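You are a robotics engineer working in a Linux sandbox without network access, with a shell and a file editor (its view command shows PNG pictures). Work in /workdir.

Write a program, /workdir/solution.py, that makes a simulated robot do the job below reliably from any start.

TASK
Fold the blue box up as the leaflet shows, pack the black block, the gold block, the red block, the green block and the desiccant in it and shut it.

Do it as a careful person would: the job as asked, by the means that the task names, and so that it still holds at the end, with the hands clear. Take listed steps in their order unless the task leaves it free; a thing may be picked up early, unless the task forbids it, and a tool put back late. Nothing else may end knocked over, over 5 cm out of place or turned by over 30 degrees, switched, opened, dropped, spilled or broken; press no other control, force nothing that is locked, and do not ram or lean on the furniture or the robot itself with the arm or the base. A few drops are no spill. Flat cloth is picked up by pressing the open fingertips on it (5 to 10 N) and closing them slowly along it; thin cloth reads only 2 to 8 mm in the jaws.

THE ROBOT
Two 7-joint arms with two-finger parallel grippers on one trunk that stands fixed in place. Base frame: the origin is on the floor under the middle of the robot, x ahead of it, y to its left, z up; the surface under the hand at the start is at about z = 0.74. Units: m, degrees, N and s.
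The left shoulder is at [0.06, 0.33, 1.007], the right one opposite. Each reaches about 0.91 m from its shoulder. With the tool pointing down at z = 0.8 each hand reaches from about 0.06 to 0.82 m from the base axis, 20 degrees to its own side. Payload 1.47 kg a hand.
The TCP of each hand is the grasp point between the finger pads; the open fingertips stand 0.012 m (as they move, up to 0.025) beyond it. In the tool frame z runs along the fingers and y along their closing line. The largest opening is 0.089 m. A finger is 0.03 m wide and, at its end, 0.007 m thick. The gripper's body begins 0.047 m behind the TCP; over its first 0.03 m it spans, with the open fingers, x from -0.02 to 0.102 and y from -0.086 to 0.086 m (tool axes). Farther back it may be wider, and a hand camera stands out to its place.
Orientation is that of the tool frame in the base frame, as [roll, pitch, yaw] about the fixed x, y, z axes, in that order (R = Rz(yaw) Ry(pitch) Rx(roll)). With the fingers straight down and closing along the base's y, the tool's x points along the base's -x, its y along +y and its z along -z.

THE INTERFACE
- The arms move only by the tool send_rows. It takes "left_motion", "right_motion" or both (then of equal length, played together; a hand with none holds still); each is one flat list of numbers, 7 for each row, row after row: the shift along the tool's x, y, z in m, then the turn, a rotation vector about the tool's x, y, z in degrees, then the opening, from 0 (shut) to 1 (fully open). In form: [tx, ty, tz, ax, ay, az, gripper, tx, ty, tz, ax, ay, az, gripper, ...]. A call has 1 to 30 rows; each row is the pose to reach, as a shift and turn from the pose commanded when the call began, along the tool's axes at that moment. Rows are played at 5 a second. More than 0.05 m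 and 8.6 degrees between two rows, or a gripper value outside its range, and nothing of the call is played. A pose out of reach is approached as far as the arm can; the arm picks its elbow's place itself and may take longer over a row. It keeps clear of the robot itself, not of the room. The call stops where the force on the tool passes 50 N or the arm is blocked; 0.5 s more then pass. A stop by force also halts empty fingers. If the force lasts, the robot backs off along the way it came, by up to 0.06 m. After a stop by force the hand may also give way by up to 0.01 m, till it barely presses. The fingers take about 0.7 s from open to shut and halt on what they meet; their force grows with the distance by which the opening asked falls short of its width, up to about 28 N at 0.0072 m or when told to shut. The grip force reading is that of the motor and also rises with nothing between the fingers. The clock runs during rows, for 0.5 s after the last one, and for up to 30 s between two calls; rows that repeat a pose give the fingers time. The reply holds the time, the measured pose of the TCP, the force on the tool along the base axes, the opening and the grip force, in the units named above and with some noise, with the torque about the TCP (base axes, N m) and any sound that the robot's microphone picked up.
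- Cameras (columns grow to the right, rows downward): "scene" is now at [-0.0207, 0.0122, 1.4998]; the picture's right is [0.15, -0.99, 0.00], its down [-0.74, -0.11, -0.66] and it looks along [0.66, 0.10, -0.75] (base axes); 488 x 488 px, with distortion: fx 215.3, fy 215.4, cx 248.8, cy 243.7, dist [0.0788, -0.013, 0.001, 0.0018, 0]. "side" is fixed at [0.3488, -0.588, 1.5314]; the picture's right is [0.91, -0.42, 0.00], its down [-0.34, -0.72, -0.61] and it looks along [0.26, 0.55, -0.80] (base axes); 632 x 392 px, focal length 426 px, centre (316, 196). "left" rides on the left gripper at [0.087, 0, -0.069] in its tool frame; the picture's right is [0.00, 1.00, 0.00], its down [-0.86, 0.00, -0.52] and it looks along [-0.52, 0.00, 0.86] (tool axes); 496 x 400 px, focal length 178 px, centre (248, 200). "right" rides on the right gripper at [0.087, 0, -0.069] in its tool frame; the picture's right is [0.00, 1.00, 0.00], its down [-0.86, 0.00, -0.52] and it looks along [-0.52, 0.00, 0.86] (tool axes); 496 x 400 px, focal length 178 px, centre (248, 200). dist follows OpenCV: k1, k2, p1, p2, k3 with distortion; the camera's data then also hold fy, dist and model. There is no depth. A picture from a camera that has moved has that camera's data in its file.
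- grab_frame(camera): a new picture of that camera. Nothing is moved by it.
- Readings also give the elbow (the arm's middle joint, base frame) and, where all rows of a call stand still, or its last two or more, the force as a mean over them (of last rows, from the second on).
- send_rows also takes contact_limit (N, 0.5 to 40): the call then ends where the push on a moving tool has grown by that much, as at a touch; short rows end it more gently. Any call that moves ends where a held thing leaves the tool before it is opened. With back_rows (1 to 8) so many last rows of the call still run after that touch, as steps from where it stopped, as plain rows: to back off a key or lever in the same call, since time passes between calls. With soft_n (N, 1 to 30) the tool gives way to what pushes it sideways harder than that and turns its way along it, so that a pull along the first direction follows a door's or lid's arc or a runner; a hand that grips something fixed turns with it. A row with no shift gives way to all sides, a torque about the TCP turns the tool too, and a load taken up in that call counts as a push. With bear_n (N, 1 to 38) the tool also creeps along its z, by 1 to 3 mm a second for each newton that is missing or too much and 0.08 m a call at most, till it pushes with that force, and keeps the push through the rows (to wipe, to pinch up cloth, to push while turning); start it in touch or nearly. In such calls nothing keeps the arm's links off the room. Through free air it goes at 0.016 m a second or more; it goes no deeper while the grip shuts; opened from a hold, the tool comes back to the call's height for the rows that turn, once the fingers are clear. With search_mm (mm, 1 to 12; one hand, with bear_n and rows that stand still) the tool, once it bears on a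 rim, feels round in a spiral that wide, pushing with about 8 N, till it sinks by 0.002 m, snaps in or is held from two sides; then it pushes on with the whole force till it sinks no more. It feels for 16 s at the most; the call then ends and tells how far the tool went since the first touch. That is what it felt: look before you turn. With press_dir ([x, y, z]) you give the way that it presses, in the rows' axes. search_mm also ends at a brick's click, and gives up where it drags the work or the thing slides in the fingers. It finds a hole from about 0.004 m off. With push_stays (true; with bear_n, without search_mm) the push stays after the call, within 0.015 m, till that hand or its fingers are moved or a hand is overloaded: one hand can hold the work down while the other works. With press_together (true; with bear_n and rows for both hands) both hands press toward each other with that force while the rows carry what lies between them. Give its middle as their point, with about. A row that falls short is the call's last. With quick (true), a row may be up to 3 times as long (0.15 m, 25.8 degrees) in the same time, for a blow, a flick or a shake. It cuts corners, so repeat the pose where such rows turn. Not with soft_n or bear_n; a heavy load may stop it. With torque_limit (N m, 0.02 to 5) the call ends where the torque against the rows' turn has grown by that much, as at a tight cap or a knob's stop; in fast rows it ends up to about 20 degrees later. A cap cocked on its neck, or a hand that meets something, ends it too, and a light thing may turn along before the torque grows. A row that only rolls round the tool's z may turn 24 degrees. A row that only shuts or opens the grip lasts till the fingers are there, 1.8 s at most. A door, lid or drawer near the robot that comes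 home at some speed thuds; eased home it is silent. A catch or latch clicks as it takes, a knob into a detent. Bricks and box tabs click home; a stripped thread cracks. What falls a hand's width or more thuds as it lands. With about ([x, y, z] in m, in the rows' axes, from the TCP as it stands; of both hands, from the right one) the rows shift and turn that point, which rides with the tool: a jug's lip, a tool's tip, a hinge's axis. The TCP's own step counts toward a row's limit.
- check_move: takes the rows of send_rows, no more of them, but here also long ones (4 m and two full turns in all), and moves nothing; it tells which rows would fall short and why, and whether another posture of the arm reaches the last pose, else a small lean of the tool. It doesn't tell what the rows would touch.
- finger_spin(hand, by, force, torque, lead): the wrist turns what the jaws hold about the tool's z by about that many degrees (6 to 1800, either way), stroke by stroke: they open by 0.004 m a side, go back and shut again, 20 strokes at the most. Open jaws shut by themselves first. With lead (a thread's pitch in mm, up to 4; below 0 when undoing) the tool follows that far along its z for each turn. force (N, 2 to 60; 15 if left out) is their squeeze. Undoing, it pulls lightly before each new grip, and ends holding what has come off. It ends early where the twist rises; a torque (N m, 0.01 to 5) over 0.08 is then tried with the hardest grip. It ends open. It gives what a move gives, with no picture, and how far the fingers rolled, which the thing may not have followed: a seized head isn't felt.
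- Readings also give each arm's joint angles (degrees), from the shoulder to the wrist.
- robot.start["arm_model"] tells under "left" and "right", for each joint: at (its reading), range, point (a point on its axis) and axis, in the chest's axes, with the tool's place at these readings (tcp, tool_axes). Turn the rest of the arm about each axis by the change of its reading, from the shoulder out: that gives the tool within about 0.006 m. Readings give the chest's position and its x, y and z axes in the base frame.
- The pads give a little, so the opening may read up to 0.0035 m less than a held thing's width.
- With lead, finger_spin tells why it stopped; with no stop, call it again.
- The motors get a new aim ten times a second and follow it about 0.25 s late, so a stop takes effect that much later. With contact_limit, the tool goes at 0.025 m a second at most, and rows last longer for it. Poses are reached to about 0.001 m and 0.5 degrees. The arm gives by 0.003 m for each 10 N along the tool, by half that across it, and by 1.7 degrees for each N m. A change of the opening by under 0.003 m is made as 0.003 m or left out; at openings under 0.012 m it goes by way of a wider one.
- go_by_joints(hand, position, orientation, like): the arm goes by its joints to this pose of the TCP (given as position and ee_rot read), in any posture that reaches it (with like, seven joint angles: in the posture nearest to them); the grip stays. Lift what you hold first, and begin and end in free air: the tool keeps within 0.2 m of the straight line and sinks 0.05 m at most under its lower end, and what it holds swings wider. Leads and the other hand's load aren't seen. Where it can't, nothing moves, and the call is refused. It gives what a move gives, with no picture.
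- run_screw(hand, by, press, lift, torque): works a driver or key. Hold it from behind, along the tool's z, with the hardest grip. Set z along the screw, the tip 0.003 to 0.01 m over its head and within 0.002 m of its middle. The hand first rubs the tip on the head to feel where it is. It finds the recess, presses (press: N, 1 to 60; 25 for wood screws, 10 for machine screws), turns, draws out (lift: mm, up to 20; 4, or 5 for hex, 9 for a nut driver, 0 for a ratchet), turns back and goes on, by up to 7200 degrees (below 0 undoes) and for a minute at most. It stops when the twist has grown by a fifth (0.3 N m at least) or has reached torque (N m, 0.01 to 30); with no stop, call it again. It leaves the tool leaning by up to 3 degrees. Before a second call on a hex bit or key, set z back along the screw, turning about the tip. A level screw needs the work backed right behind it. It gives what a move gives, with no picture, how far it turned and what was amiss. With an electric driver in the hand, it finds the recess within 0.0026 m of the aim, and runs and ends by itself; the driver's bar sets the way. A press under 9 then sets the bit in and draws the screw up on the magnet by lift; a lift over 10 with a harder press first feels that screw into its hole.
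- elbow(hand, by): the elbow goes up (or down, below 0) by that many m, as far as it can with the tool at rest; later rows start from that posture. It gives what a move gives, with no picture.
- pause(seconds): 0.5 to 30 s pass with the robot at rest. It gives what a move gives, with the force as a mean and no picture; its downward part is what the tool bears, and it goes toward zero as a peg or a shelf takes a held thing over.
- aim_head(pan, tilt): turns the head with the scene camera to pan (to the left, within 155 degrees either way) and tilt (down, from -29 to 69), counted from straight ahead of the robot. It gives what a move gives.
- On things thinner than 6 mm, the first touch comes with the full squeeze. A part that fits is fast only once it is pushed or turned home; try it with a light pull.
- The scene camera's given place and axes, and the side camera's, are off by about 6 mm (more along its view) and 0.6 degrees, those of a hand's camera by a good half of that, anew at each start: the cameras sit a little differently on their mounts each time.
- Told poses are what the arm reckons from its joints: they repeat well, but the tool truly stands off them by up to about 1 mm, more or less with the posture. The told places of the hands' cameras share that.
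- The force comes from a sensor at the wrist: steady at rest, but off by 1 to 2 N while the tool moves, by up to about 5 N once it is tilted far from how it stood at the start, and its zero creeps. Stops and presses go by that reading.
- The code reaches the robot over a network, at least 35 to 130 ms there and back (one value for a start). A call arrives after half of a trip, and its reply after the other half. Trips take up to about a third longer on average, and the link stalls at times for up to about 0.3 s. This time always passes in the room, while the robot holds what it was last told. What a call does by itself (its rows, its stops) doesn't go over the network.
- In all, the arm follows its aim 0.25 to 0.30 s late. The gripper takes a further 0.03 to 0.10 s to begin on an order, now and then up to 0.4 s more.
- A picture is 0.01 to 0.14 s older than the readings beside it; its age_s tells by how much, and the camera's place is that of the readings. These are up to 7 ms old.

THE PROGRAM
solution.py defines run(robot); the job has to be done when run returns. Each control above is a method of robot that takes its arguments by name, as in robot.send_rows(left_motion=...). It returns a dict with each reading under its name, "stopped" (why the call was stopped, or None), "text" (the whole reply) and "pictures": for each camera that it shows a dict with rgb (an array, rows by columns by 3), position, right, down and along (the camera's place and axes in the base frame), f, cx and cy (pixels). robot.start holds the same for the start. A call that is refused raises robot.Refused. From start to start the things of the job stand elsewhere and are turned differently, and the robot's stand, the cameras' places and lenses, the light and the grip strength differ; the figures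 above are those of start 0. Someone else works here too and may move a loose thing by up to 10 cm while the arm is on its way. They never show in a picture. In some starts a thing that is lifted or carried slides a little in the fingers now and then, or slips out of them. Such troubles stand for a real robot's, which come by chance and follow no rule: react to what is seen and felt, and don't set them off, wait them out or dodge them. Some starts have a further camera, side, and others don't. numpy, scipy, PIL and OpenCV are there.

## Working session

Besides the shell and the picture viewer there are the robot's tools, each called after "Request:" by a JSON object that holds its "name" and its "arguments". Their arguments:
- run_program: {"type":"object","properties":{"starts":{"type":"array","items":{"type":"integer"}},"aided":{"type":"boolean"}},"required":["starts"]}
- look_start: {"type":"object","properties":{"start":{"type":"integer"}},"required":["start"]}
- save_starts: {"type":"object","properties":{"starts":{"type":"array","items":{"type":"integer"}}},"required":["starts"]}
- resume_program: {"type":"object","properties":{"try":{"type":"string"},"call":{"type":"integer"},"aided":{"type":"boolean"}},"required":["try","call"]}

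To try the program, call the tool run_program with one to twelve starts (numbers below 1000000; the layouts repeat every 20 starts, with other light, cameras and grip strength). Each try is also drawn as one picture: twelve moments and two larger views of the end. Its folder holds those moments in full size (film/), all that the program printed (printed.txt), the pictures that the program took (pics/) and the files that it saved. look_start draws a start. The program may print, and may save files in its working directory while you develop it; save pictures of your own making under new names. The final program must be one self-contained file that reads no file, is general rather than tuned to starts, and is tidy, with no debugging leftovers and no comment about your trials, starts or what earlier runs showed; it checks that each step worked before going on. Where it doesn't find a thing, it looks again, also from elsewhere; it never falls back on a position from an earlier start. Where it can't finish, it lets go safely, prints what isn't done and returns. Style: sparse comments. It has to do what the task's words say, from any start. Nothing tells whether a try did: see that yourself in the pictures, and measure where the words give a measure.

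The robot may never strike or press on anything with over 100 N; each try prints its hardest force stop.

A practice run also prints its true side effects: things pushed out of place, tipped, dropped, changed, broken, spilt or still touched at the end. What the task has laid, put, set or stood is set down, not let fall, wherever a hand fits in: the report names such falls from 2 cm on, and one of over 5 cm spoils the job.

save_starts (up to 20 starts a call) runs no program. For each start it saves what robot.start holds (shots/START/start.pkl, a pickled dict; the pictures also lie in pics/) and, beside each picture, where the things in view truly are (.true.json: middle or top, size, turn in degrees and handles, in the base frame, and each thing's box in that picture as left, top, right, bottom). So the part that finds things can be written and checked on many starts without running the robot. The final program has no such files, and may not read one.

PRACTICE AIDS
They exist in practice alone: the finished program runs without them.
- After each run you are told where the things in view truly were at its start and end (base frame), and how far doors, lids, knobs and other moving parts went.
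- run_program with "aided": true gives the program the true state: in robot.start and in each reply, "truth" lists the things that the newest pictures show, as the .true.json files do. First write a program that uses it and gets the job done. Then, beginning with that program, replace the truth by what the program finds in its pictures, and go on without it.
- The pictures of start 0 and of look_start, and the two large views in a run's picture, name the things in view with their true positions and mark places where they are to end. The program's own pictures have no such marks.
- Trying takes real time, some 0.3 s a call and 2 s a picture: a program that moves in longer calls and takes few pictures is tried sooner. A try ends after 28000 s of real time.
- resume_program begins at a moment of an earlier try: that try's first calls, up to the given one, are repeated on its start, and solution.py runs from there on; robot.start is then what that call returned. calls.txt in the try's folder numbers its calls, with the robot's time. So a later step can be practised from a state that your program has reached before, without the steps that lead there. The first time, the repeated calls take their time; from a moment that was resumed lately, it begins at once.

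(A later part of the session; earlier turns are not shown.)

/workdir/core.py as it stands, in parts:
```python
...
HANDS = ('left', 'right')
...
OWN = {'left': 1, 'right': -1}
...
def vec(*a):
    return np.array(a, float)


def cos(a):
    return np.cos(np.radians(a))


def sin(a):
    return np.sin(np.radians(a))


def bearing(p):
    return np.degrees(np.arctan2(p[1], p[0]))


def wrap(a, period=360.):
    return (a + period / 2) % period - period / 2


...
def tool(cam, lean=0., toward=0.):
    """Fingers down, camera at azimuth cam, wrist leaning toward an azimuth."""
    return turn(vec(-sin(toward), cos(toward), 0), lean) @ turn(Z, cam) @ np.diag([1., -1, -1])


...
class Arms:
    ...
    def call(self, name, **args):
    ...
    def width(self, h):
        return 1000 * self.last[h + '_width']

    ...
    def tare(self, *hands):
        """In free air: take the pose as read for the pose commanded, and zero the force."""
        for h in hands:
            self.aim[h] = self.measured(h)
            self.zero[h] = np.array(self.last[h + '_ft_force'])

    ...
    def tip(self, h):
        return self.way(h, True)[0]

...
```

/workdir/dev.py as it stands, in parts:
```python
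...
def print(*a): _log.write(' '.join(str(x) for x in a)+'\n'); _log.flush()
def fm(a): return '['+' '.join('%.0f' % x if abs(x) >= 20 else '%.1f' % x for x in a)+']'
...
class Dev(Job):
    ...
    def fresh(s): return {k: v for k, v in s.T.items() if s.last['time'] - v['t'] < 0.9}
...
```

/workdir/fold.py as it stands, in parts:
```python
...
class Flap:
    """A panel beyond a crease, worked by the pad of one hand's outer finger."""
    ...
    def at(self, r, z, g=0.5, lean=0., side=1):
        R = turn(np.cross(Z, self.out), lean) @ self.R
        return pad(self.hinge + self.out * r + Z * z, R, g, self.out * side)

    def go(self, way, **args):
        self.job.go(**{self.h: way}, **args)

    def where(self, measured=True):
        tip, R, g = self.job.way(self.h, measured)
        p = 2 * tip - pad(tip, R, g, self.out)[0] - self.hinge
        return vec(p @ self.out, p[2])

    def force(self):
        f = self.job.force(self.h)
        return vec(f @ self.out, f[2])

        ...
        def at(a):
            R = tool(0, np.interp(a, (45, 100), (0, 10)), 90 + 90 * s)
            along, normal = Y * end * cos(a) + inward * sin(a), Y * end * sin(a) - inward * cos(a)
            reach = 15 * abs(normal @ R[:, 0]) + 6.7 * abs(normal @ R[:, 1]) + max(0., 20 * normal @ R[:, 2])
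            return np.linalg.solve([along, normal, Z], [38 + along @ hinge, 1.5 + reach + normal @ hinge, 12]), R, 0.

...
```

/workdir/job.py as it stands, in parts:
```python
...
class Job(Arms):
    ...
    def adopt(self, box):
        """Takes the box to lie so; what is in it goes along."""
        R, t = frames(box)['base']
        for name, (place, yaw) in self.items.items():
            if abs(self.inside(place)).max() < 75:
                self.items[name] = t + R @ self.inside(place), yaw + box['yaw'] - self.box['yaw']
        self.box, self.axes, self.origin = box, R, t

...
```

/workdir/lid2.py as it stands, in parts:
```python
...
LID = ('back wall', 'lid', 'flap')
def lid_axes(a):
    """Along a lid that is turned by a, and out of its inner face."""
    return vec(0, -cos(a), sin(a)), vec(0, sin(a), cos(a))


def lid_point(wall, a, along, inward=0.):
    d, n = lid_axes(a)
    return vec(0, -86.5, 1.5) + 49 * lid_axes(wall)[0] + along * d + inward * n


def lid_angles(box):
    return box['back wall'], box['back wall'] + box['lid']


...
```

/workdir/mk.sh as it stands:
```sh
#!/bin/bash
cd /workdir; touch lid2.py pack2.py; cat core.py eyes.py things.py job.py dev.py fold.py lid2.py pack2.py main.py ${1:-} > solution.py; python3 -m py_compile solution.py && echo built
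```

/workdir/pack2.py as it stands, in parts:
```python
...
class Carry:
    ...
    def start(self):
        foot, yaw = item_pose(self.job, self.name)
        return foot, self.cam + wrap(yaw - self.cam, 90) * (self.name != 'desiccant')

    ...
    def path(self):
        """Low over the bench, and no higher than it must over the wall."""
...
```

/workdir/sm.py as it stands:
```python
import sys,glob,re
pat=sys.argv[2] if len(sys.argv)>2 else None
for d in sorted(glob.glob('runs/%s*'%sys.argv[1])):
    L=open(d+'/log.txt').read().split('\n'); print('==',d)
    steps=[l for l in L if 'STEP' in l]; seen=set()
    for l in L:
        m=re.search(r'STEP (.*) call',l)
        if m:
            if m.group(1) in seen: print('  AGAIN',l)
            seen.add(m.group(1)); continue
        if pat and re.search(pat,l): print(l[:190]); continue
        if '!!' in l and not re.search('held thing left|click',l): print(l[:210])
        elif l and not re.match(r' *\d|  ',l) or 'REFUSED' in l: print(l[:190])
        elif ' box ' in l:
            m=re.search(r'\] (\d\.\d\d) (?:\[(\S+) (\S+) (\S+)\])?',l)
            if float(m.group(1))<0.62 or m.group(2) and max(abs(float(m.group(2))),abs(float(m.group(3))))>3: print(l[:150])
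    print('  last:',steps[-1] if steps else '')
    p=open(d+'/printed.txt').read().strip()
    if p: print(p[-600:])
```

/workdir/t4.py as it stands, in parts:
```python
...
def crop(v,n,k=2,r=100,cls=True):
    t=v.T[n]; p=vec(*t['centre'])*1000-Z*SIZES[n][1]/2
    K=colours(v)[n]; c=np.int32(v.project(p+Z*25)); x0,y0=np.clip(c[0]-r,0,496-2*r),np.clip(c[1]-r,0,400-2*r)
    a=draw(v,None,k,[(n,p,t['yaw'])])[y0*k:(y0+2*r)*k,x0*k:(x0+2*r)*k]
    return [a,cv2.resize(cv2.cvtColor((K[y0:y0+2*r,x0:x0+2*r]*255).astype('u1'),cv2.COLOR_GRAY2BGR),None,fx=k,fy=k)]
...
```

View /workdir/runs/068_start413594/film.png

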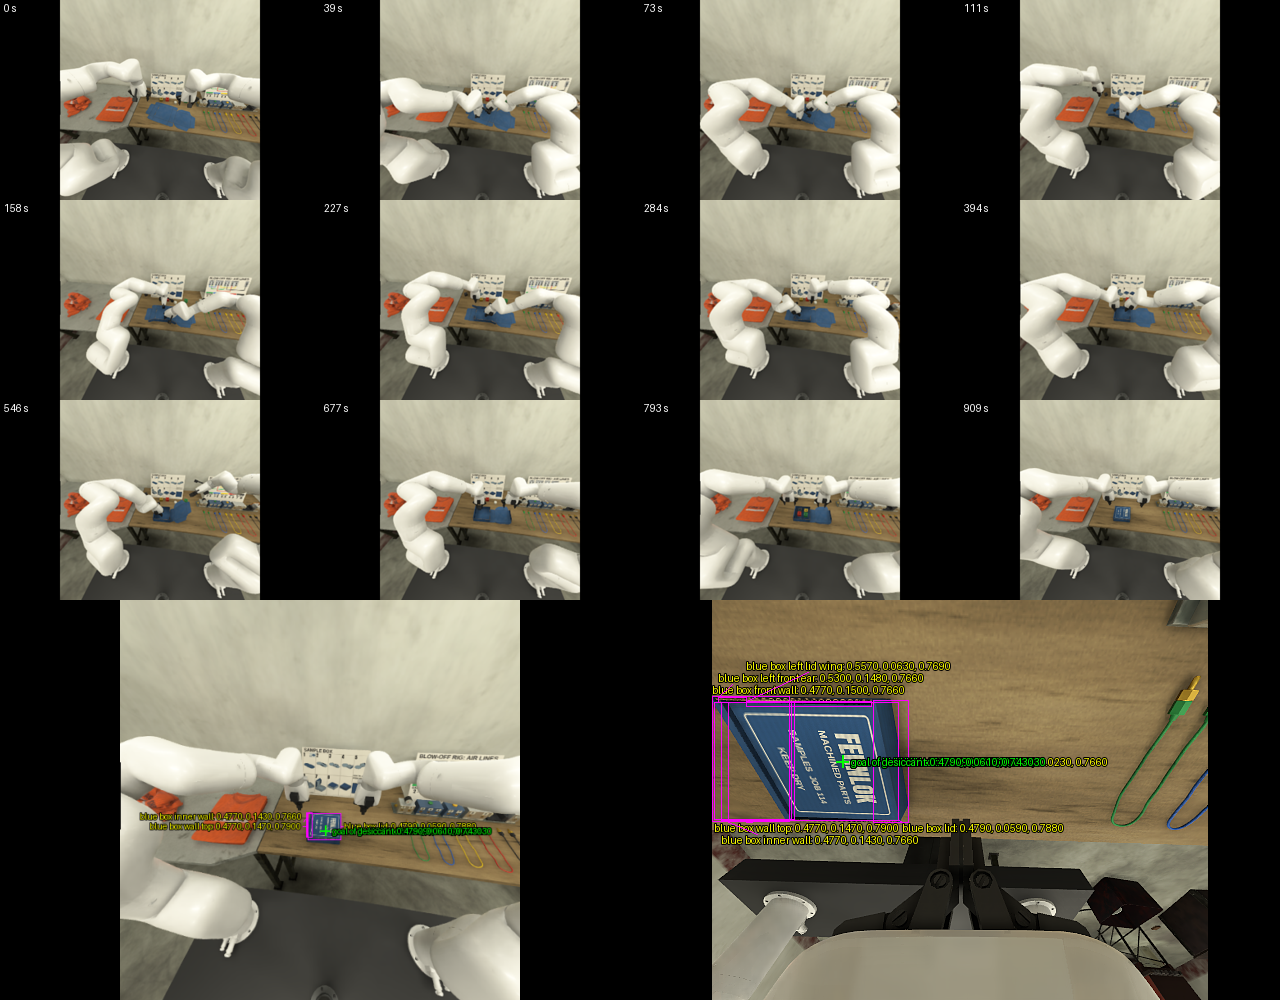

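```bash
cd /workdir; cat > t22.py <<'P'
import sys,glob,re,os
from PIL import Image, ImageDraw
run=sys.argv[1]
ds=sorted(glob.glob(f'runs/{run}_start*'))
k=int(sys.argv[2]) if len(sys.argv)>2 else 5
W,H=330,266
sheet=Image.new('RGB',(W*4,H*((len(ds)*2+3)//4)))
for i,d in enumerate(ds):
    ps=sorted(glob.glob(d+'/pics/*_left.png'),key=lambda p:int(os.path.basename(p).split('_')[0]))
    for j,p in enumerate((ps[-k],ps[-1])):
        im=Image.open(p).convert('RGB').crop((170,40,496,303)).resize((W,H))
        ImageDraw.Draw(im).text((3,3),d.split('start')[1]+' '+os.path.basename(p),fill=(255,255,0))
        n=2*i+j; sheet.paste(im,(W*(n%4),H*(n//4)))
sheet.save('sheet.png')
P
python3 t22.py 068 5
```

```text
(no output)
```

View /workdir/sheet.png

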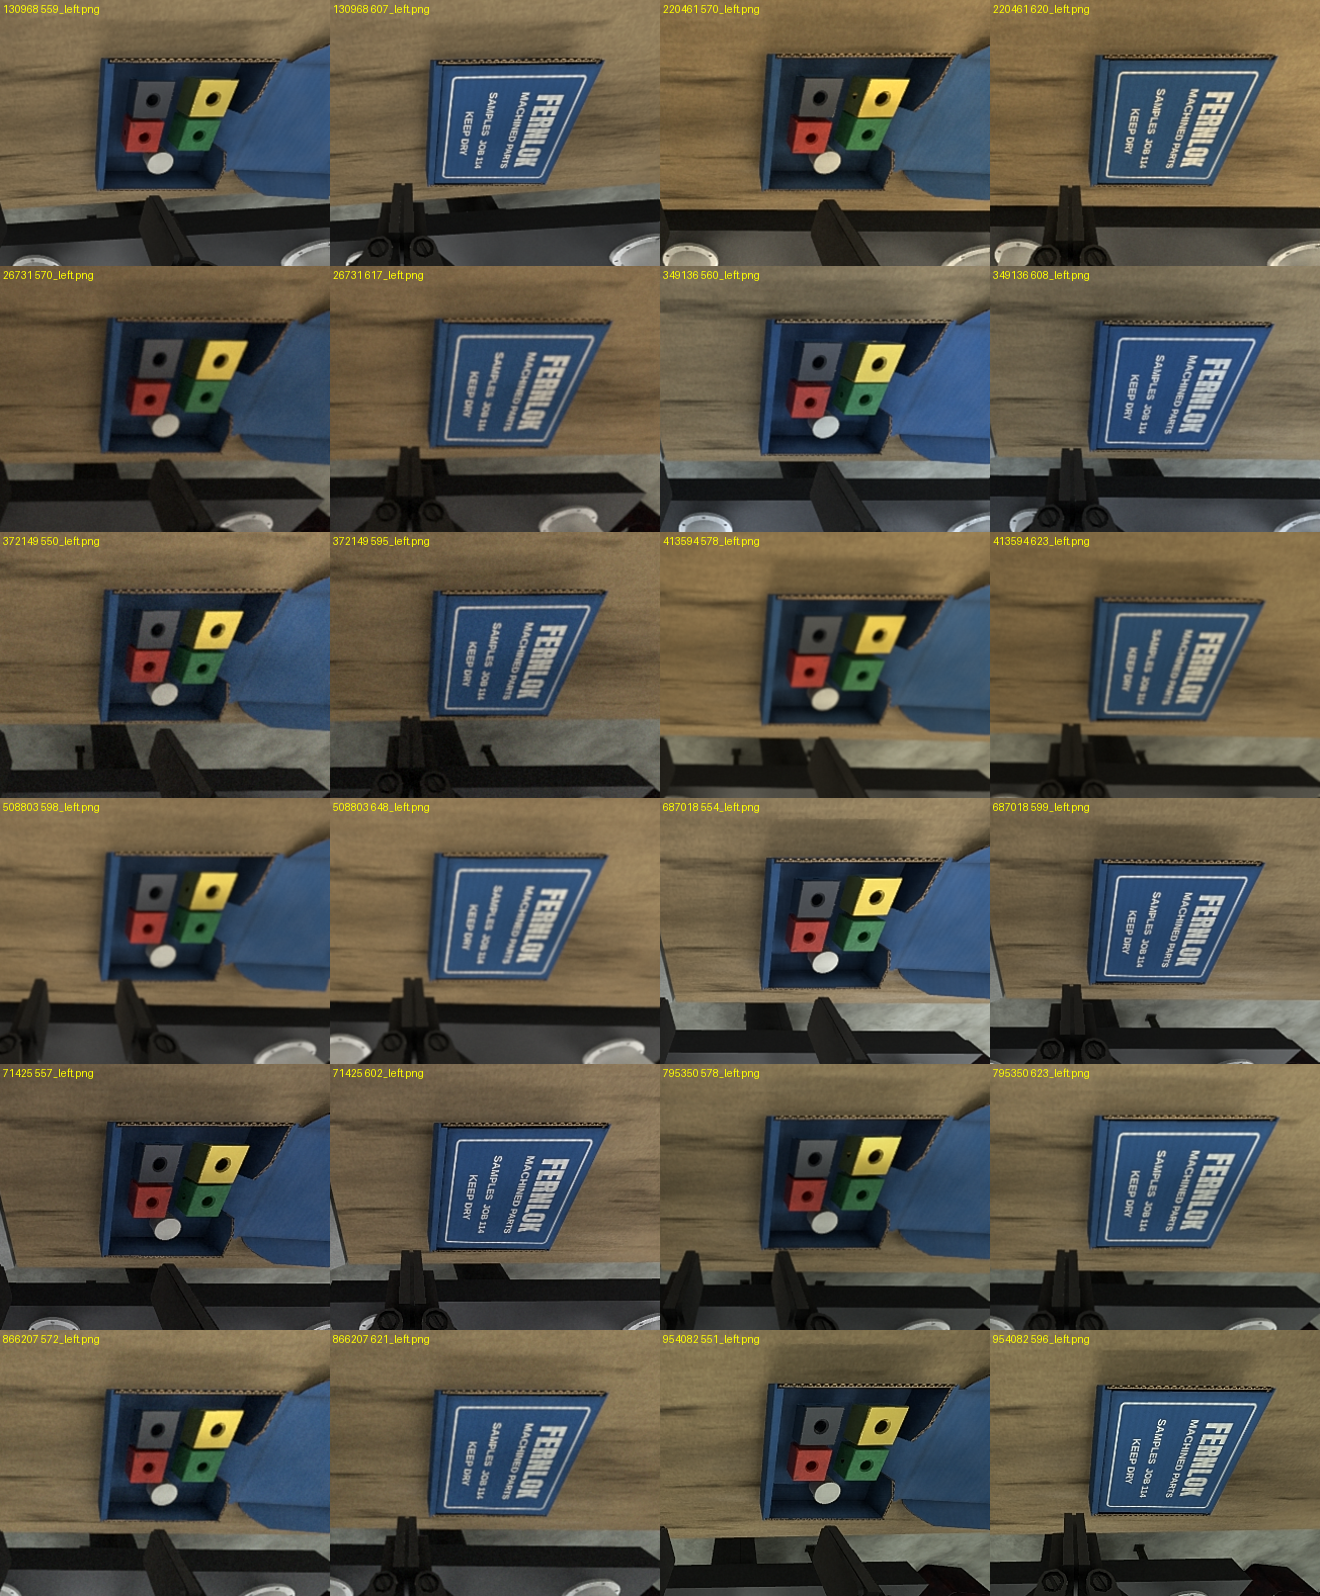

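```bash
cd /workdir; grep -l "isn't in the fingers" runs/0[56]*/printed.txt | head -30; for d in 508803 413594 866207; do echo == $d; awk '$2>380 && $2<540' runs/068_start$d/calls.txt | cut -c1-100 | awk '{printf "%s:%s:%s ", $1,$2,substr($4,1,4)}'; echo; done
```

```text
runs/068_start413594/printed.txt
runs/068_start508803/printed.txt
== 508803
238:382.1:send 239:385.4:send 240:386.6:send 241:387.9:send 242:389.2:send 243:390.5:send 244:391.8:send 245:393.7:send 246:394.5:send 247:396.4:send 248:397.3:send 249:399.0:send 250:401.5:send 251:403.2:send 252:405.1:send 253:406.4:send 254:407.5:send 255:408.6:send 256:409.6:send 257:410.5:send 258:412.2:send 259:413.5:send 260:414.6:send 261:417.2:send 262:417.4:grab 263:417.5:grab 264:419.0:send 265:421.7:send 266:423.1:go_b 267:425.8:send 268:425.9:grab 269:426.0:grab 270:428.1:send 271:431.0:send 272:432.5:send 273:433.6:send 274:434.7:send 275:435.8:send 276:436.9:send 277:437.0:grab 278:437.2:grab 279:438.4:send 280:439.4:send 281:442.2:send 282:443.7:send 283:444.8:send 284:446.1:send 285:447.4:send 286:449.2:send 287:451.2:send 288:453.1:send 289:454.9:send 290:456.9:send 291:458.7:send 292:461.4:paus 293:463.1:send 294:463.2:grab 295:463.3:grab 296:468.1:send 297:473.0:send 298:474.9:send 299:476.6:send 300:477.8:send 301:481.7:send 302:481.9:grab 303:482.0:grab 304:486.0:send 305:488.7:send 306:490.0:go_b 307:492.7:send 308:492.8:grab 309:493.0:grab 310:494.3:send 311:497.2:send 312:498.5:send 313:499.6:send 314:500.6:send 315:501.7:send 316:502.8:send 317:502.9:grab 318:503.1:grab 319:506.2:send 320:511.1:send 321:513.0:send 322:518.5:send 323:521.0:send 324:523.5:send 325:526.1:send 326:527.1:send 327:528.6:send 328:530.0:send 329:531.3:send 330:534.6:send 331:534.7:grab 332:534.9:grab 333:538.0:send 
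== 413594
243:381.1:send 244:382.7:send 245:383.9:send 246:386.0:send 247:387.1:send 248:388.1:send 249:389.2:send 250:390.2:send 251:391.1:send 252:392.7:send 253:394.0:send 254:395.0:send 255:397.7:send 256:397.8:grab 257:397.9:grab 258:399.4:send 259:402.1:send 260:402.1:grab 261:402.3:grab 262:403.7:send 263:406.5:send 264:408.0:send 265:409.0:send 266:410.1:send 267:411.1:send 268:412.2:send 269:413.3:send 270:413.4:grab 271:413.5:grab 272:414.7:send 273:415.7:send 274:418.6:send 275:419.8:send 276:420.9:send 277:422.1:send 278:423.4:send 279:425.2:send 280:427.1:send 281:429.0:send 282:430.8:send 283:432.7:send 284:434.6:send 285:437.1:paus 286:438.8:send 287:438.9:grab 288:439.0:grab 289:443.8:send 290:448.6:send 291:450.5:send 292:452.1:send 293:453.2:send 294:456.2:send 295:456.3:grab 296:456.4:grab 297:460.2:send 298:462.9:send 299:463.2:grab 300:463.3:grab 301:464.6:send 302:467.5:send 303:468.9:send 304:470.0:send 305:471.1:send 306:472.1:send 307:473.2:send 308:474.2:send 309:474.3:grab 310:474.4:grab 311:477.5:send 312:482.5:send 313:484.4:send 314:489.8:send 315:492.3:send 316:494.7:send 317:497.2:send 318:498.3:send 319:499.9:send 320:501.2:send 321:502.5:send 322:505.7:send 323:505.8:grab 324:505.9:grab 325:509.1:send 326:512.4:send 327:512.5:grab 328:512.6:grab 329:514.9:send 330:517.7:send 331:519.2:send 332:520.2:send 333:521.3:send 334:522.3:send 335:523.4:send 336:523.5:grab 337:523.6:grab 338:525.5:send 339:526.4:send 340:529.2:send 341:531.8:send 342:537.2:send 343:539.9:send 
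== 866207
256:380.9:send 257:381.8:send 258:382.7:send 259:384.3:send 260:385.5:send 261:386.4:send 262:389.8:send 263:389.8:grab 264:389.9:grab 265:391.3:send 266:393.8:send 267:394.9:go_b 268:397.0:send 269:397.1:grab 270:397.2:grab 271:398.4:send 272:401.2:send 273:402.3:send 274:403.3:send 275:404.2:send 276:405.2:send 277:406.2:send 278:407.2:send 279:407.2:grab 280:407.3:grab 281:408.5:send 282:409.3:send 283:412.1:send 284:413.2:send 285:414.2:send 286:415.4:send 287:416.5:send 288:418.3:send 289:420.1:send 290:421.8:send 291:423.6:send 292:425.4:send 293:427.1:send 294:429.6:paus 295:431.2:send 296:431.3:grab 297:431.3:grab 298:436.0:send 299:440.8:send 300:442.6:send 301:447.9:send 302:450.3:send 303:452.7:send 304:455.3:send 305:456.4:send 306:458.0:send 307:459.2:send 308:460.4:send 309:463.5:send 310:463.6:grab 311:463.6:grab 312:466.6:send 313:469.0:send 314:470.2:go_b 315:472.8:send 316:472.9:grab 317:472.9:grab 318:474.7:send 319:477.5:send 320:478.6:send 321:479.6:send 322:480.6:send 323:481.5:send 324:482.5:send 325:483.5:send 326:483.5:grab 327:483.6:grab 328:486.2:send 329:487.1:send 330:489.9:send 331:492.6:send 332:497.9:send 333:500.5:send 334:502.7:send 335:504.4:send 336:505.9:send 337:507.4:send 338:508.6:send 339:509.8:send 340:513.7:send 341:513.8:grab 342:513.8:grab 343:517.0:send 344:519.4:send 345:520.4:go_b 346:523.0:send 347:523.0:grab 348:523.1:grab 349:524.9:send 350:527.8:send 351:529.0:send 352:530.0:send 353:530.9:send 354:531.9:send 355:532.9:send 356:532.9:grab 357:533.0:grab 358:534.7:send 359:535.5:send 360:538.3:send 
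```

```bash
cd /workdir; cat dev.py; python3 sm.py 066 'raising|lift|grip' | head -80
```

```text
import pickle, time
_t0 = time.time()
_log = open('log.txt', 'w'); _rec = open('rec.pkl', 'wb')
def print(*a): _log.write(' '.join(str(x) for x in a)+'\n'); _log.flush()
def fm(a): return '['+' '.join('%.0f' % x if abs(x) >= 20 else '%.1f' % x for x in a)+']'
def short(n): return ''.join(w[0] for w in n.split()).upper() if ' ' in n else n

class Dev(Job):
    def __init__(s, robot):
        s.T = {}; super().__init__(robot); s.keep(robot.start)
    def keep(s, o):
        for t in o.get('truth') or []:
            s.T[t['name'].replace('blue box ', '').replace('left', 'far').replace('right', 'near').replace('lid wing', 'wing').replace('lid flap', 'flap')] = dict(t, t=s.last['time'])
    def call(s, name, **args):
        try: o = super().call(name, **args)
        except Mishap as e: print('   REFUSED', name, e); raise
        s.keep(o); s.calls = getattr(s, 'calls', 0) + 1
        pickle.dump({k: v for k, v in o.items() if k not in ('pictures', 'truth') or name == 'grab_frame' and k != 'truth'} | {'call': name, 'box': s.box, 'fix': s.fix, 'wood': s.wood, 'T': {k: v for k, v in s.T.items() if s.last['time'] - v['t'] < 1}, 'time': s.last['time'], 'w': [s.width(h) for h in HANDS]}, _rec); _rec.flush()
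        odd = [l[:200] for l in o['text'].split('\n') if not l.startswith(('time', 'left_', 'right_', 'chest', 'head', 'left joints', 'right joints', 'stops so far')) and 'as much as was asked' not in l]
        if odd and name not in ('grab_frame', 'go_by_joints'): print('   !!', s.last['time'], odd)
    def fresh(s): return {k: v for k, v in s.T.items() if s.last['time'] - v['t'] < 0.9}
    def note(s, tag, *more, hands=(), names=()):
        T = s.fresh()
        if tag == 'STEP': more += ('call', s.calls, 'real %.0f cpu %.0f' % (time.time() - _t0, time.process_time()))
        print('%5.1f' % s.last['time'], tag, *more, *['%s%s F%s w%.0f' % (h[0], fm(s.tip(h)), fm(s.force(h)), s.width(h)) for h in hands],
              *['%s=%.0f' % (short(n), T[n]['now']) for n in names if n in T])
    def note_box(s, box, share):
        T = s.fresh(); b = T.get('blue box')
        e = fm([box['x'] - 1000 * b['centre'][0], box['y'] - 1000 * b['centre'][1], wrap(box['yaw'] - b['yaw'] + 180)]) if b else ''
        bad = ['%s=%.0f/%s' % (short(n), box[n], '%.0f' % T[n]['now'] if n in T else '') for n in PANELS if n != 'base' and (abs(box[n] - s.shown.get(n, 0)) > 3 or n in T and abs(box[n] - T[n]['now']) > 3.5)]
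        s.shown = dict(box)
        print('%5.1f' % s.last['time'], ' box', fm([box['x'], box['y'], box['yaw']]), '%.2f' % share, e, *bad)
    shown = {}
    def note_item(s, name, place, yaw, share):
        t = s.T.get(name)
        print('   ', name[:5], '%.2f' % share, *([] if place is None else [fm(place[:2]), fm([*(place[:2] - 1000 * vec(*t['centre'][:2])), wrap(yaw - t['yaw'], 90) * (name != 'desiccant')]) if t else '']))
    def unwind(s, h):
        q = s.last[h + '_joint angles']; super().unwind(h); s.note('unwind', h, fm(q[:3]), fm(s.last[h + '_joint angles']))

    def slip(s, h, path): pass
    def fault(s, what, again, args): pass
    def cut(s, tag): pass
== runs/066_start1
   !! 3.4 ['left hand out of reach, approached as far as the arm can: row 10 (row 10: joint 7 at its end (1 is at the shoulder); short by 0.007 m and 7.0 degrees)']
 68.9   lift [46 -0.1] [25 17.2] -0:25 4:13 12:14 20:15 27:13
 81.2   lift [44 -0.1] [21 7.8] 7:22 15:13 23:14 32:16 43:14 55:8
166.1   lift [45 2.4] [13.9 -0.8] 3:14 10:13 19:12 27:12
177.8   lift [45 5.6] [13.2 1.0] 14:13 22:13 31:13 39:12 48:11 52:9
350.3   lift [51 0.4] [10.4 4.7] 1:10 8:9 18:9 27:9 37:10 46:7
361.2   lift [51 1.9] [15.0 2.9] 19:15 30:12 39:8 50:7 53:5
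365.1   grip l[-0.0 135 31] F[0.5 3.7 1.6] w3 FW=0 WT=83 IW=7
CUTS {'lid135', 'roll210'}
FAULT cut roll210
rolling the front wall: cut
  AGAIN 397.1 STEP rolling the front wall call 250 real 763 cpu 11
428.9   grip l[0.8 120 67] F[1.4 -1.0 0.2] w3 FW=46 WT=43 IW=0
513.2   lift [252 0.2] [8.3 3.6] 0:8 5:5 11:6 17:6 23:4 29:3 35:2
528.8   grip r[-0.5 -231 187] F[0.8 -0.4 -0.9] w3 flap=-4
570.6  box [397 108 1.0] 0.51 [-0.4 2.7 1.0] lid=15/ FBE=97/93 NBE=92/93
580.3   grip r[109 -207 117] F[-1.5 -2.0 0.6] w3 FW=1
630.0   grip r[-108 -211 114] F[-0.8 -0.2 0.0] w3 NW=0
680.0   grip r[-0.2 -261 163] F[0.4 -2.4 2.2] w3 flap=-3
722.1   grip l[228 293 17.5] F[0.2 -0.1 0.1] w42
758.4   grip l[192 -42 19.4] F[0.2 -0.3 -4.9] w42
790.6   grip l[144 237 18.1] F[-0.3 -0.4 0.2] w42
829.0   grip l[187 -121 14.9] F[-0.0 -0.1 -4.5] w42
866.0   grip r[182 -197 14.1] F[0.2 0.2 -0.2] w36
FAULT cut lid135
turning the lid over: cut
  AGAIN 920.0 STEP turning the lid over call 574 real 1830 cpu 34
The box is folded, packed and shut.
  last: 962.0 STEP shutting the lid call 594 real 1939 cpu 42
== runs/066_start12861
   !! 45.4 ['stopped in row 2 (right hand): the force on the tool passed its limit at 50 N (the readings are from after the stop); the commanded pose is now the measured one']
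folding the near side: stopped in row 2 (right hand): the force on the tool passed its limit at 50 N (the readings are from after the stop); the commanded pose is now the measured one
  AGAIN  50.7 STEP folding the near side call 33 real 104 cpu 5
 89.8   lift [45 -0.1] [22 14.7] -0:22 5:13 13:14 22:14 27:14
102.3   lift [44 0.2] [19.5 7.7] 7:20 15:15 24:15 33:13 44:15 54:10
196.2   lift [45 2.8] [13.6 0.3] 3:14 11:13 19:12 26:13
212.6   lift [45 6.3] [11.9 1.3] 14:12 22:14 31:13 38:12 46:11 53:9
398.1   lift [50 0.4] [8.7 4.8] -0:9 8:9 17:9 27:9 36:10 46:8
413.4   lift [49 2.4] [13.4 2.6] 20:13 29:11 39:9 49:8 54:6
418.5   grip l[0.5 133 30] F[-2.1 0.0 1.4] w3 FW=1 WT=78 IW=11
CUTS {'pinch', 'lid110'}
FAULT cut pinch
rolling the front wall: cut
  AGAIN 470.6 STEP rolling the front wall call 275 real 978 cpu 12
536.6   lift [252 0.6] [8.4 4.5] -0:8 5:5 11:7 17:5 23:5 29:3 35:3
551.9   grip r[0.6 -232 186] F[-1.5 -1.4 0.7] w3 flap=-5
591.4  box [388 103 0.6] 0.55 [-2.5 -1.6 -0.4] FBE=99/95
599.9   grip r[108 -210 114] F[0.3 -0.8 1.3] w3 FW=-0
652.1   grip r[-107 -213 110] F[0.2 -0.1 0.2] w3 NW=-0
701.0   grip r[0.8 -264 158] F[0.7 -1.9 1.5] w3 flap=-1
736.8   grip l[244 285 17.6] F[-0.2 -0.4 -0.5] w42
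772.8   grip l[199 -45 18.4] F[-0.4 0.0 -4.6] w42
804.8   grip l[154 234 17.2] F[-0.4 0.3 -4.6] w42
843.7   grip l[192 -124 15.9] F[-0.5 0.0 -4.5] w42
880.4   grip r[187 -202 13.7] F[0.0 0.2 -0.7] w36
FAULT cut lid110
turning the lid over: cut
  AGAIN 933.0 STEP turning the lid over call 568 real 1979 cpu 34
The box is folded, packed and shut.
  last: 971.8 STEP shutting the lid call 586 real 2094 cpu 38
== runs/066_start16
 62.7   lift [47 0.1] [22 24] -1:22 3:10 9:14 17:14 27:16
 74.7   lift [43 0.2] [16.0 9.8] 7:17 13:12 20:15 29:17 40:15 53:12
154.8   lift [46 3.8] [14.3 -0.3] 3:14 11:14 19:12 26:12
165.8   lift [45 7.7] [13.0 0.9] 14:13 23:13 31:13 39:12 47:11 53:9
338.1   lift [52 0.8] [11.0 2.6] 0:11 8:9 18:9 27:9 37:10 44:8
349.0   lift [51 3.4] [15.3 2.6] 19:15 28:13 38:10 48:8 53:6
352.7   grip l[0.8 135 33] F[-2.5 3.1 7.7] w3 FW=-0 WT=82 IW=8
CUTS {'lid135', 'roll165'}
FAULT cut roll165
rolling the front wall: cut
  AGAIN 378.1 STEP rolling the front wall call 250 real 740 cpu 11
405.2   grip l[-0.3 121 65] F[1.3 -2.7 -0.2] w3 FW=48 WT=38 IW=3
481.3   lift [251 0.5] [6.3 3.0] 0:6 6:6 11:5 17:5 23:5 29:4 35:3
496.8   grip r[0.5 -232 186] F[0.0 -2.2 1.5] w3 flap=-5
545.4   grip r[109 -206 118] F[0.4 -1.2 0.7] w3 FW=-0
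589.0   grip r[-109 -208 115] F[-2.5 -0.7 1.4] w3 NW=0
630.8   grip r[-1.0 -262 161] F[0.2 -1.3 0.6] w3 flap=-1
667.6   grip l[384 184 18.5] F[-0.2 0.3 0.0] w42
```

```bash
cd /workdir; ls runs/068_start508803/pics | grep png | awk -F_ '$1>280 && $1<365' | tr '\n' ' '; echo; ls runs/068_start413594/pics | grep png | awk -F_ '$1>275 && $1<355' | tr '\n' ' '; echo; ls runs/068_start866207/pics | grep png | awk -F_ '$1>290 && $1<345' | tr '\n' ' '; sed -n 1,12p runs/068_start413594/calls.txt
```

```text
303_left.png 304_right.png 309_left.png 310_right.png 319_left.png 320_right.png 337_left.png 338_right.png 346_left.png 347_right.png 352_left.png 353_right.png 361_left.png 362_right.png 
296_left.png 297_right.png 300_left.png 301_right.png 310_left.png 311_right.png 329_left.png 330_right.png 337_left.png 338_right.png 342_left.png 343_right.png 352_left.png 353_right.png 
303_left.png 304_right.png 309_left.png 310_right.png 320_left.png 321_right.png 338_left.png 339_right.png 1 3.8 s send_rows
2 5.1 s go_by_joints
3 8.4 s send_rows
4 10.0 s go_by_joints
5 10.9 s send_rows
6 14.6 s send_rows
7 14.6 s grab_frame
8 14.7 s grab_frame
9 15.6 s send_rows
10 19.1 s send_rows
11 19.2 s grab_frame
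12 19.3 s grab_frame
```

```bash
cd /workdir; python3 - <<'P'
from PIL import Image, ImageDraw
rows=[('508803',['319_left','320_right','337_left','338_right']),('413594',['310_left','311_right','329_left','330_right']),('866207',['320_left','321_right','338_left','339_right'])]
sheet=Image.new('RGB',(496*4,400*3))
for i,(d,ps) in enumerate(rows):
    for j,p in enumerate(ps):
        im=Image.open(f'runs/068_start{d}/pics/{p}.png').convert('RGB'); ImageDraw.Draw(im).text((3,3),d+' '+p,fill=(255,255,0)); sheet.paste(im,(496*j,400*i))
sheet.save('sheet.png')
P
```

```text
(no output)
```

View /workdir/sheet.png

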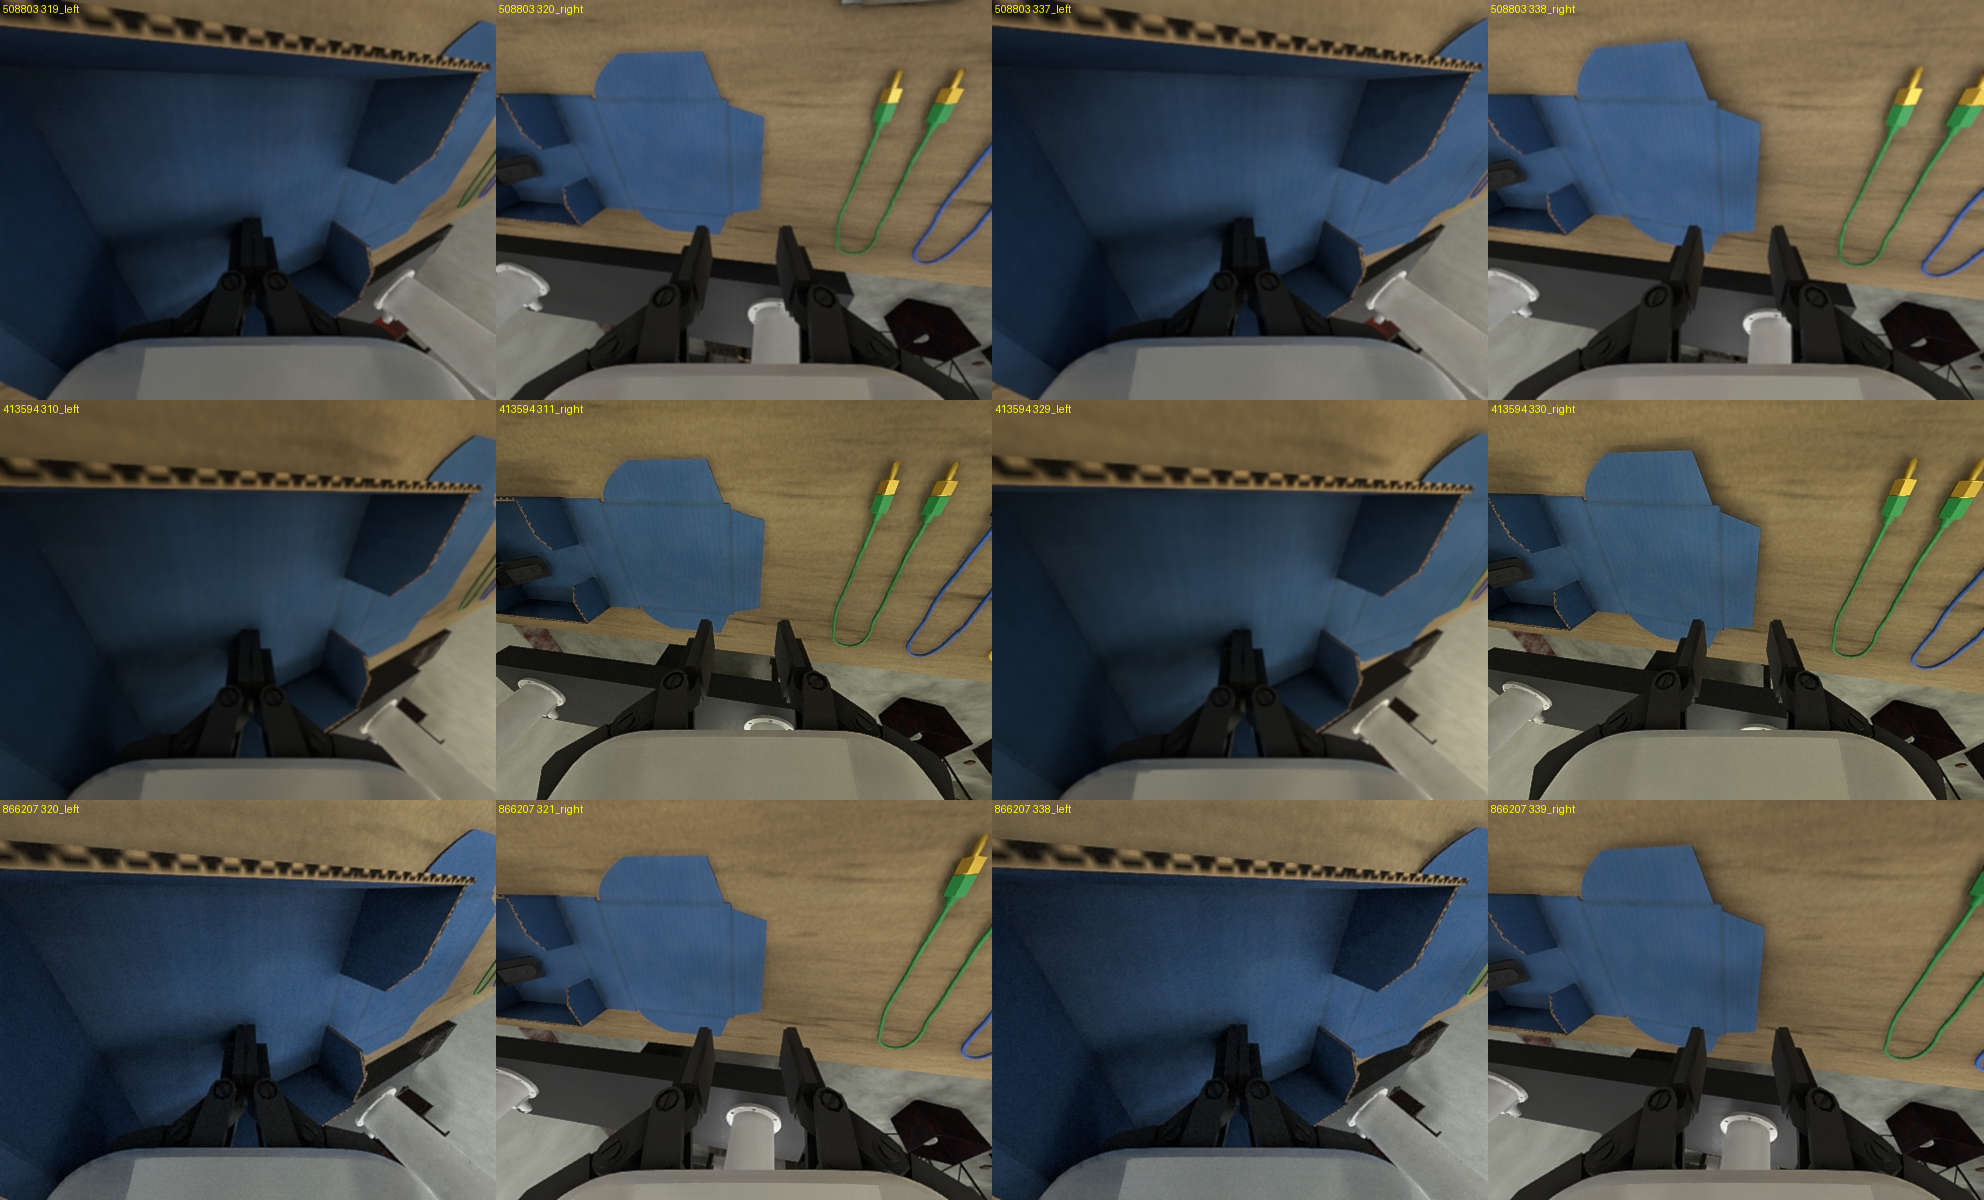

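```bash
cd /workdir; cat > tp2.py <<'P'


def run(robot):
    if 'arm_model' not in robot.start:
        robot.start['arm_model'] = {h: {'point': [[0.06, 0.33 * OWN[h], 0]]} for h in HANDS}
    job = Dev(robot)
    def truth(tag):
        for c in ('scene', 'left', 'right'):
            job.call('grab_frame', camera=c)
        T = job.fresh()
        st = {n: T[n]['now'] for n in LID if n in T}
        if len(st) == 3:
            wall, a = lid_angles(st)
            end = lid_point(wall, a, 163) + 41.5 * lid_axes(a + st['flap'])[0]
            e = vec(-86.5 - end[1], end[2] - 1.5)
            print(tag, {k: round(v, 1) for k, v in st.items()}, 'end r %.1f b %.1f z %.1f' % (np.hypot(*e), bearing(e), end[2]), 'tip', fm(job.tip('right')), 'F', fm(job.force('right')), 'w', job.width('right'))
            return end
        print(tag, st, 'tip', fm(job.tip('right')), 'F', fm(job.force('right')), 'w', job.width('right'))
    truth('start')
    b = job.T['blue box']
    box = {**job.box, 'x': 1000 * b['centre'][0], 'y': 1000 * b['centre'][1], 'z': 740., 'yaw': wrap(b['yaw'] - 180)}
    job.adopt(box); job.tare('right')
    print(fm([box['x'], box['y'], box['yaw']]))
    flap = Flap(job, 'right', Y * -86.5, -Y, 253.5, tool(0, 8, -90))
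    print('where', fm(flap.where()))
    end = truth('here')
    for b in np.linspace(3, 48, 10):
        flap.go(flap.at(239 * cos(b), 239 * sin(b), 1, np.interp(b, (5, 25), (27, 32))), step=15)
        truth('b%.0f' % b)
    hold = lambda b, g=0., r=238.: (vec(0, -86.5, 1.5) + lid_axes(b)[0] * r, tool(0, 90 - b, -90), g)
    flap.go(hold(52, 0, 235), rest=2, step=10)
    truth('grip')
P
./mk.sh tp2.py
```

```text
built
```

Request:
{"name": "resume_program", "arguments": {"try": "068_start508803", "call": 296, "aided": true}}

```text
start 508803: the program ran to its end; ended at 487 s after 50 calls; force stops 0; side effects: sb box is still touched; picture: runs/069_start508803/film.png
truly, at the start (base frame, m): blue box middle [0.41, 0.049, 0.741], turned 157.0 degrees; black block middle [0.599, 0.31, 0.758], turned -54.0 degrees; blue box inside top [0.41, 0.047, 0.743], turned 157.0 degrees; gold block middle [0.586, 0.229, 0.758], turned 139.0 degrees; red block middle [0.638, -0.222, 0.758], turned 139.0 degrees; green block middle [0.593, -0.06, 0.758], turned -89.0 degrees; desiccant middle [0.583, 0.004, 0.754], turned -74.0 degrees; blue box wall top middle [0.465, 0.177, 0.741], turned to -0.0 degrees (shut 90.0, open 0.0); blue box front wall middle [0.454, 0.151, 0.741], turned to -0.0 degrees (shut 90.0, open 0.0); blue box inner wall middle [0.476, 0.202, 0.741], turned to 0.0 degrees (shut 90.0, open 0.0); blue box right front ear middle [0.357, 0.194, 0.741], turned to -0.0 degrees (shut 90.0, open 0.0); blue box right side middle [0.313, 0.09, 0.741], turned to 0.0 degrees (shut 90.0, open 0.0); blue box left front ear middle [0.552, 0.11, 0.741], turned to -0.0 degrees (shut 90.0, open 0.0); blue box lid middle [0.325, -0.151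, 0.741], turned to 0.0 degrees (shut 90.0, open 0.0); blue box back wall middle [0.367, -0.054, 0.741], turned to -0.0 degrees (shut 90.0, open 0.0); blue box left lid wing middle [0.412, -0.192, 0.741], turned to 0.0 degrees (shut 90.0, open 0.0)
truly, at the end (base frame, m): blue box middle [0.4, 0.06, 0.741], turned -180.0 degrees; black block middle [0.599, 0.31, 0.758], turned -54.0 degrees; blue box inside top [0.4, 0.059, 0.743], turned -180.0 degrees; gold block middle [0.586, 0.229, 0.758], turned 139.0 degrees; red block middle [0.638, -0.222, 0.758], turned 139.0 degrees; green block middle [0.593, -0.06, 0.758], turned -89.0 degrees; desiccant middle [0.583, 0.004, 0.754], turned -74.0 degrees; blue box inner wall middle [0.4, 0.14, 0.766], turned to 89.6 degrees (shut 90.0, open 0.0); blue box right side middle [0.318, 0.06, 0.766], turned to 89.2 degrees (shut 90.0, open 0.0); blue box front wall middle [0.4, 0.147, 0.766], turned to 89.4 degrees (shut 90.0, open 0.0); blue box wall top middle [0.4, 0.144, 0.791], turned to 89.6 degrees (shut 90.0, open 0.0); blue box right front ear middle [0.348, 0.144, 0.766], turned to 89.6 degrees (shut 90.0, open 0.0); blue box left side middle [0.482, 0.06, 0.766], turned to 89.9 degrees (shut 90.0, open 0.0); blue box left front ear middle [0.452, 0.144, 0.766], turned to 89.6 degrees (shut 90.0, open 0.0); blue box right back ear middle [0.346, -0.021, 0.766], turned to 93.8 degrees (shut 90.0, open 0.0); blue box left back ear middle [0.455, -0.021, 0.766], turned to 93.3 degrees (shut 90.0, open 0.0)
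truly, parts that move: blue box wall top turns from 90 (shut) to 0 (open) degrees: -0 at the start, -0 to 97 on the way, 89.6 at the end; blue box front wall turns from 90 (shut) to 0 (open) degrees: -0 at the start, -0.1 to 90.7 on the way, 89.4 at the end; blue box inner wall turns from 90 (shut) to 0 (open) degrees: 0 at the start, -10.7 to 108.3 on the way, 89.6 at the end; blue box right front ear turns from 90 (shut) to 0 (open) degrees: -0 at the start, -27.9 to 142.3 on the way, 89.6 at the end; blue box right side turns from 90 (shut) to 0 (open) degrees: 0 at the start, 0 to 146.6 on the way, 89.2 at the end; blue box left front ear turns from 90 (shut) to 0 (open) degrees: -0 at the start, -47.6 to 139.1 on the way, 89.6 at the end; blue box lid turns from 90 (shut) to 0 (open) degrees: 0 at the start, -0.3 to 15.4 on the way, 15.4 at the end; blue box back wall turns from 90 (shut) to 0 (open) degrees: -0 at the start, -0.1 to 0.3 on the way, 0.2 at the end
```

```bash
cd /workdir; cp old/068/solution.py solution.py; cat runs/069_start508803/log.txt; ls runs/069_start508803/pics | grep png | tr '\n' ' '
```

```text
start {'flap': 1.0} tip [-79 -265 37] F [-0.7 -0.6 0.1] w 88.9
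[400 61 0.0]
where [276 11.9]
here {'flap': 1.0} tip [1.0 -326 37] F [0.0 0.0 0.0] w 88.9
b3 {'lid': 8.0, 'flap': 1.0} tip [-0.1 -289 38] F [0.0 -0.3 0.2] w 88.9
b8 {'lid': 12.6, 'flap': 1.0} tip [-0.1 -287 60] F [-0.1 -0.1 0.1] w 88.9
b13 {'lid': 15.4, 'flap': 1.0} tip [-0.2 -284 80] F [-0.3 0.1 -0.1] w 88.9
b18 {'flap': 1.0} tip [-0.4 -280 102] F [-0.4 -0.3 -0.1] w 88.9
b23 {'flap': 1.0} tip [0.3 -272 122] F [-0.6 -0.7 0.1] w 88.9
b28 {'flap': 1.2} tip [0.2 -264 141] F [-0.3 -0.6 -0.3] w 88.9
b33 {'flap': 1.5} tip [0.7 -253 159] F [-0.7 -0.8 -0.2] w 88.9
b38 {'flap': 1.9} tip [0.5 -241 176] F [-0.9 -0.4 -0.5] w 88.9
b43 {'flap': 1.9} tip [0.3 -228 192] F [-0.6 -0.7 -0.4] w 88.9
b48 {'flap': 2.0} tip [0.9 -212 206] F [0.1 -1.0 -0.3] w 88.9
grip {} tip [0.2 -231 187] F [-0.3 -0.1 0.2] w 0.0
341_scene.png 342_left.png 343_right.png 344_scene.png 345_left.png 346_right.png 348_scene.png 349_left.png 350_right.png 352_scene.png 353_left.png 354_right.png 356_scene.png 357_left.png 358_right.png 360_scene.png 361_left.png 362_right.png 364_scene.png 365_left.png 366_right.png 368_scene.png 369_left.png 370_right.png 372_scene.png 373_left.png 374_right.png 376_scene.png 377_left.png 378_right.png 380_scene.png 381_left.png 382_right.png 384_scene.png 385_left.png 386_right.png 388_scene.png 389_left.png 390_right.png 
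```

```bash
cd /workdir; python3 - <<'P'
from PIL import Image, ImageDraw
ps=[346,350,354,358,362,366,374,386,390]
sheet=Image.new('RGB',(496*3,400*3))
for i,p in enumerate(ps):
    im=Image.open(f'runs/069_start508803/pics/{p}_right.png').convert('RGB'); ImageDraw.Draw(im).text((3,3),str(p),fill=(255,255,0)); sheet.paste(im,(496*(i%3),400*(i//3)))
sheet.save('sheet.png')
P
```

```text
(no output)
```

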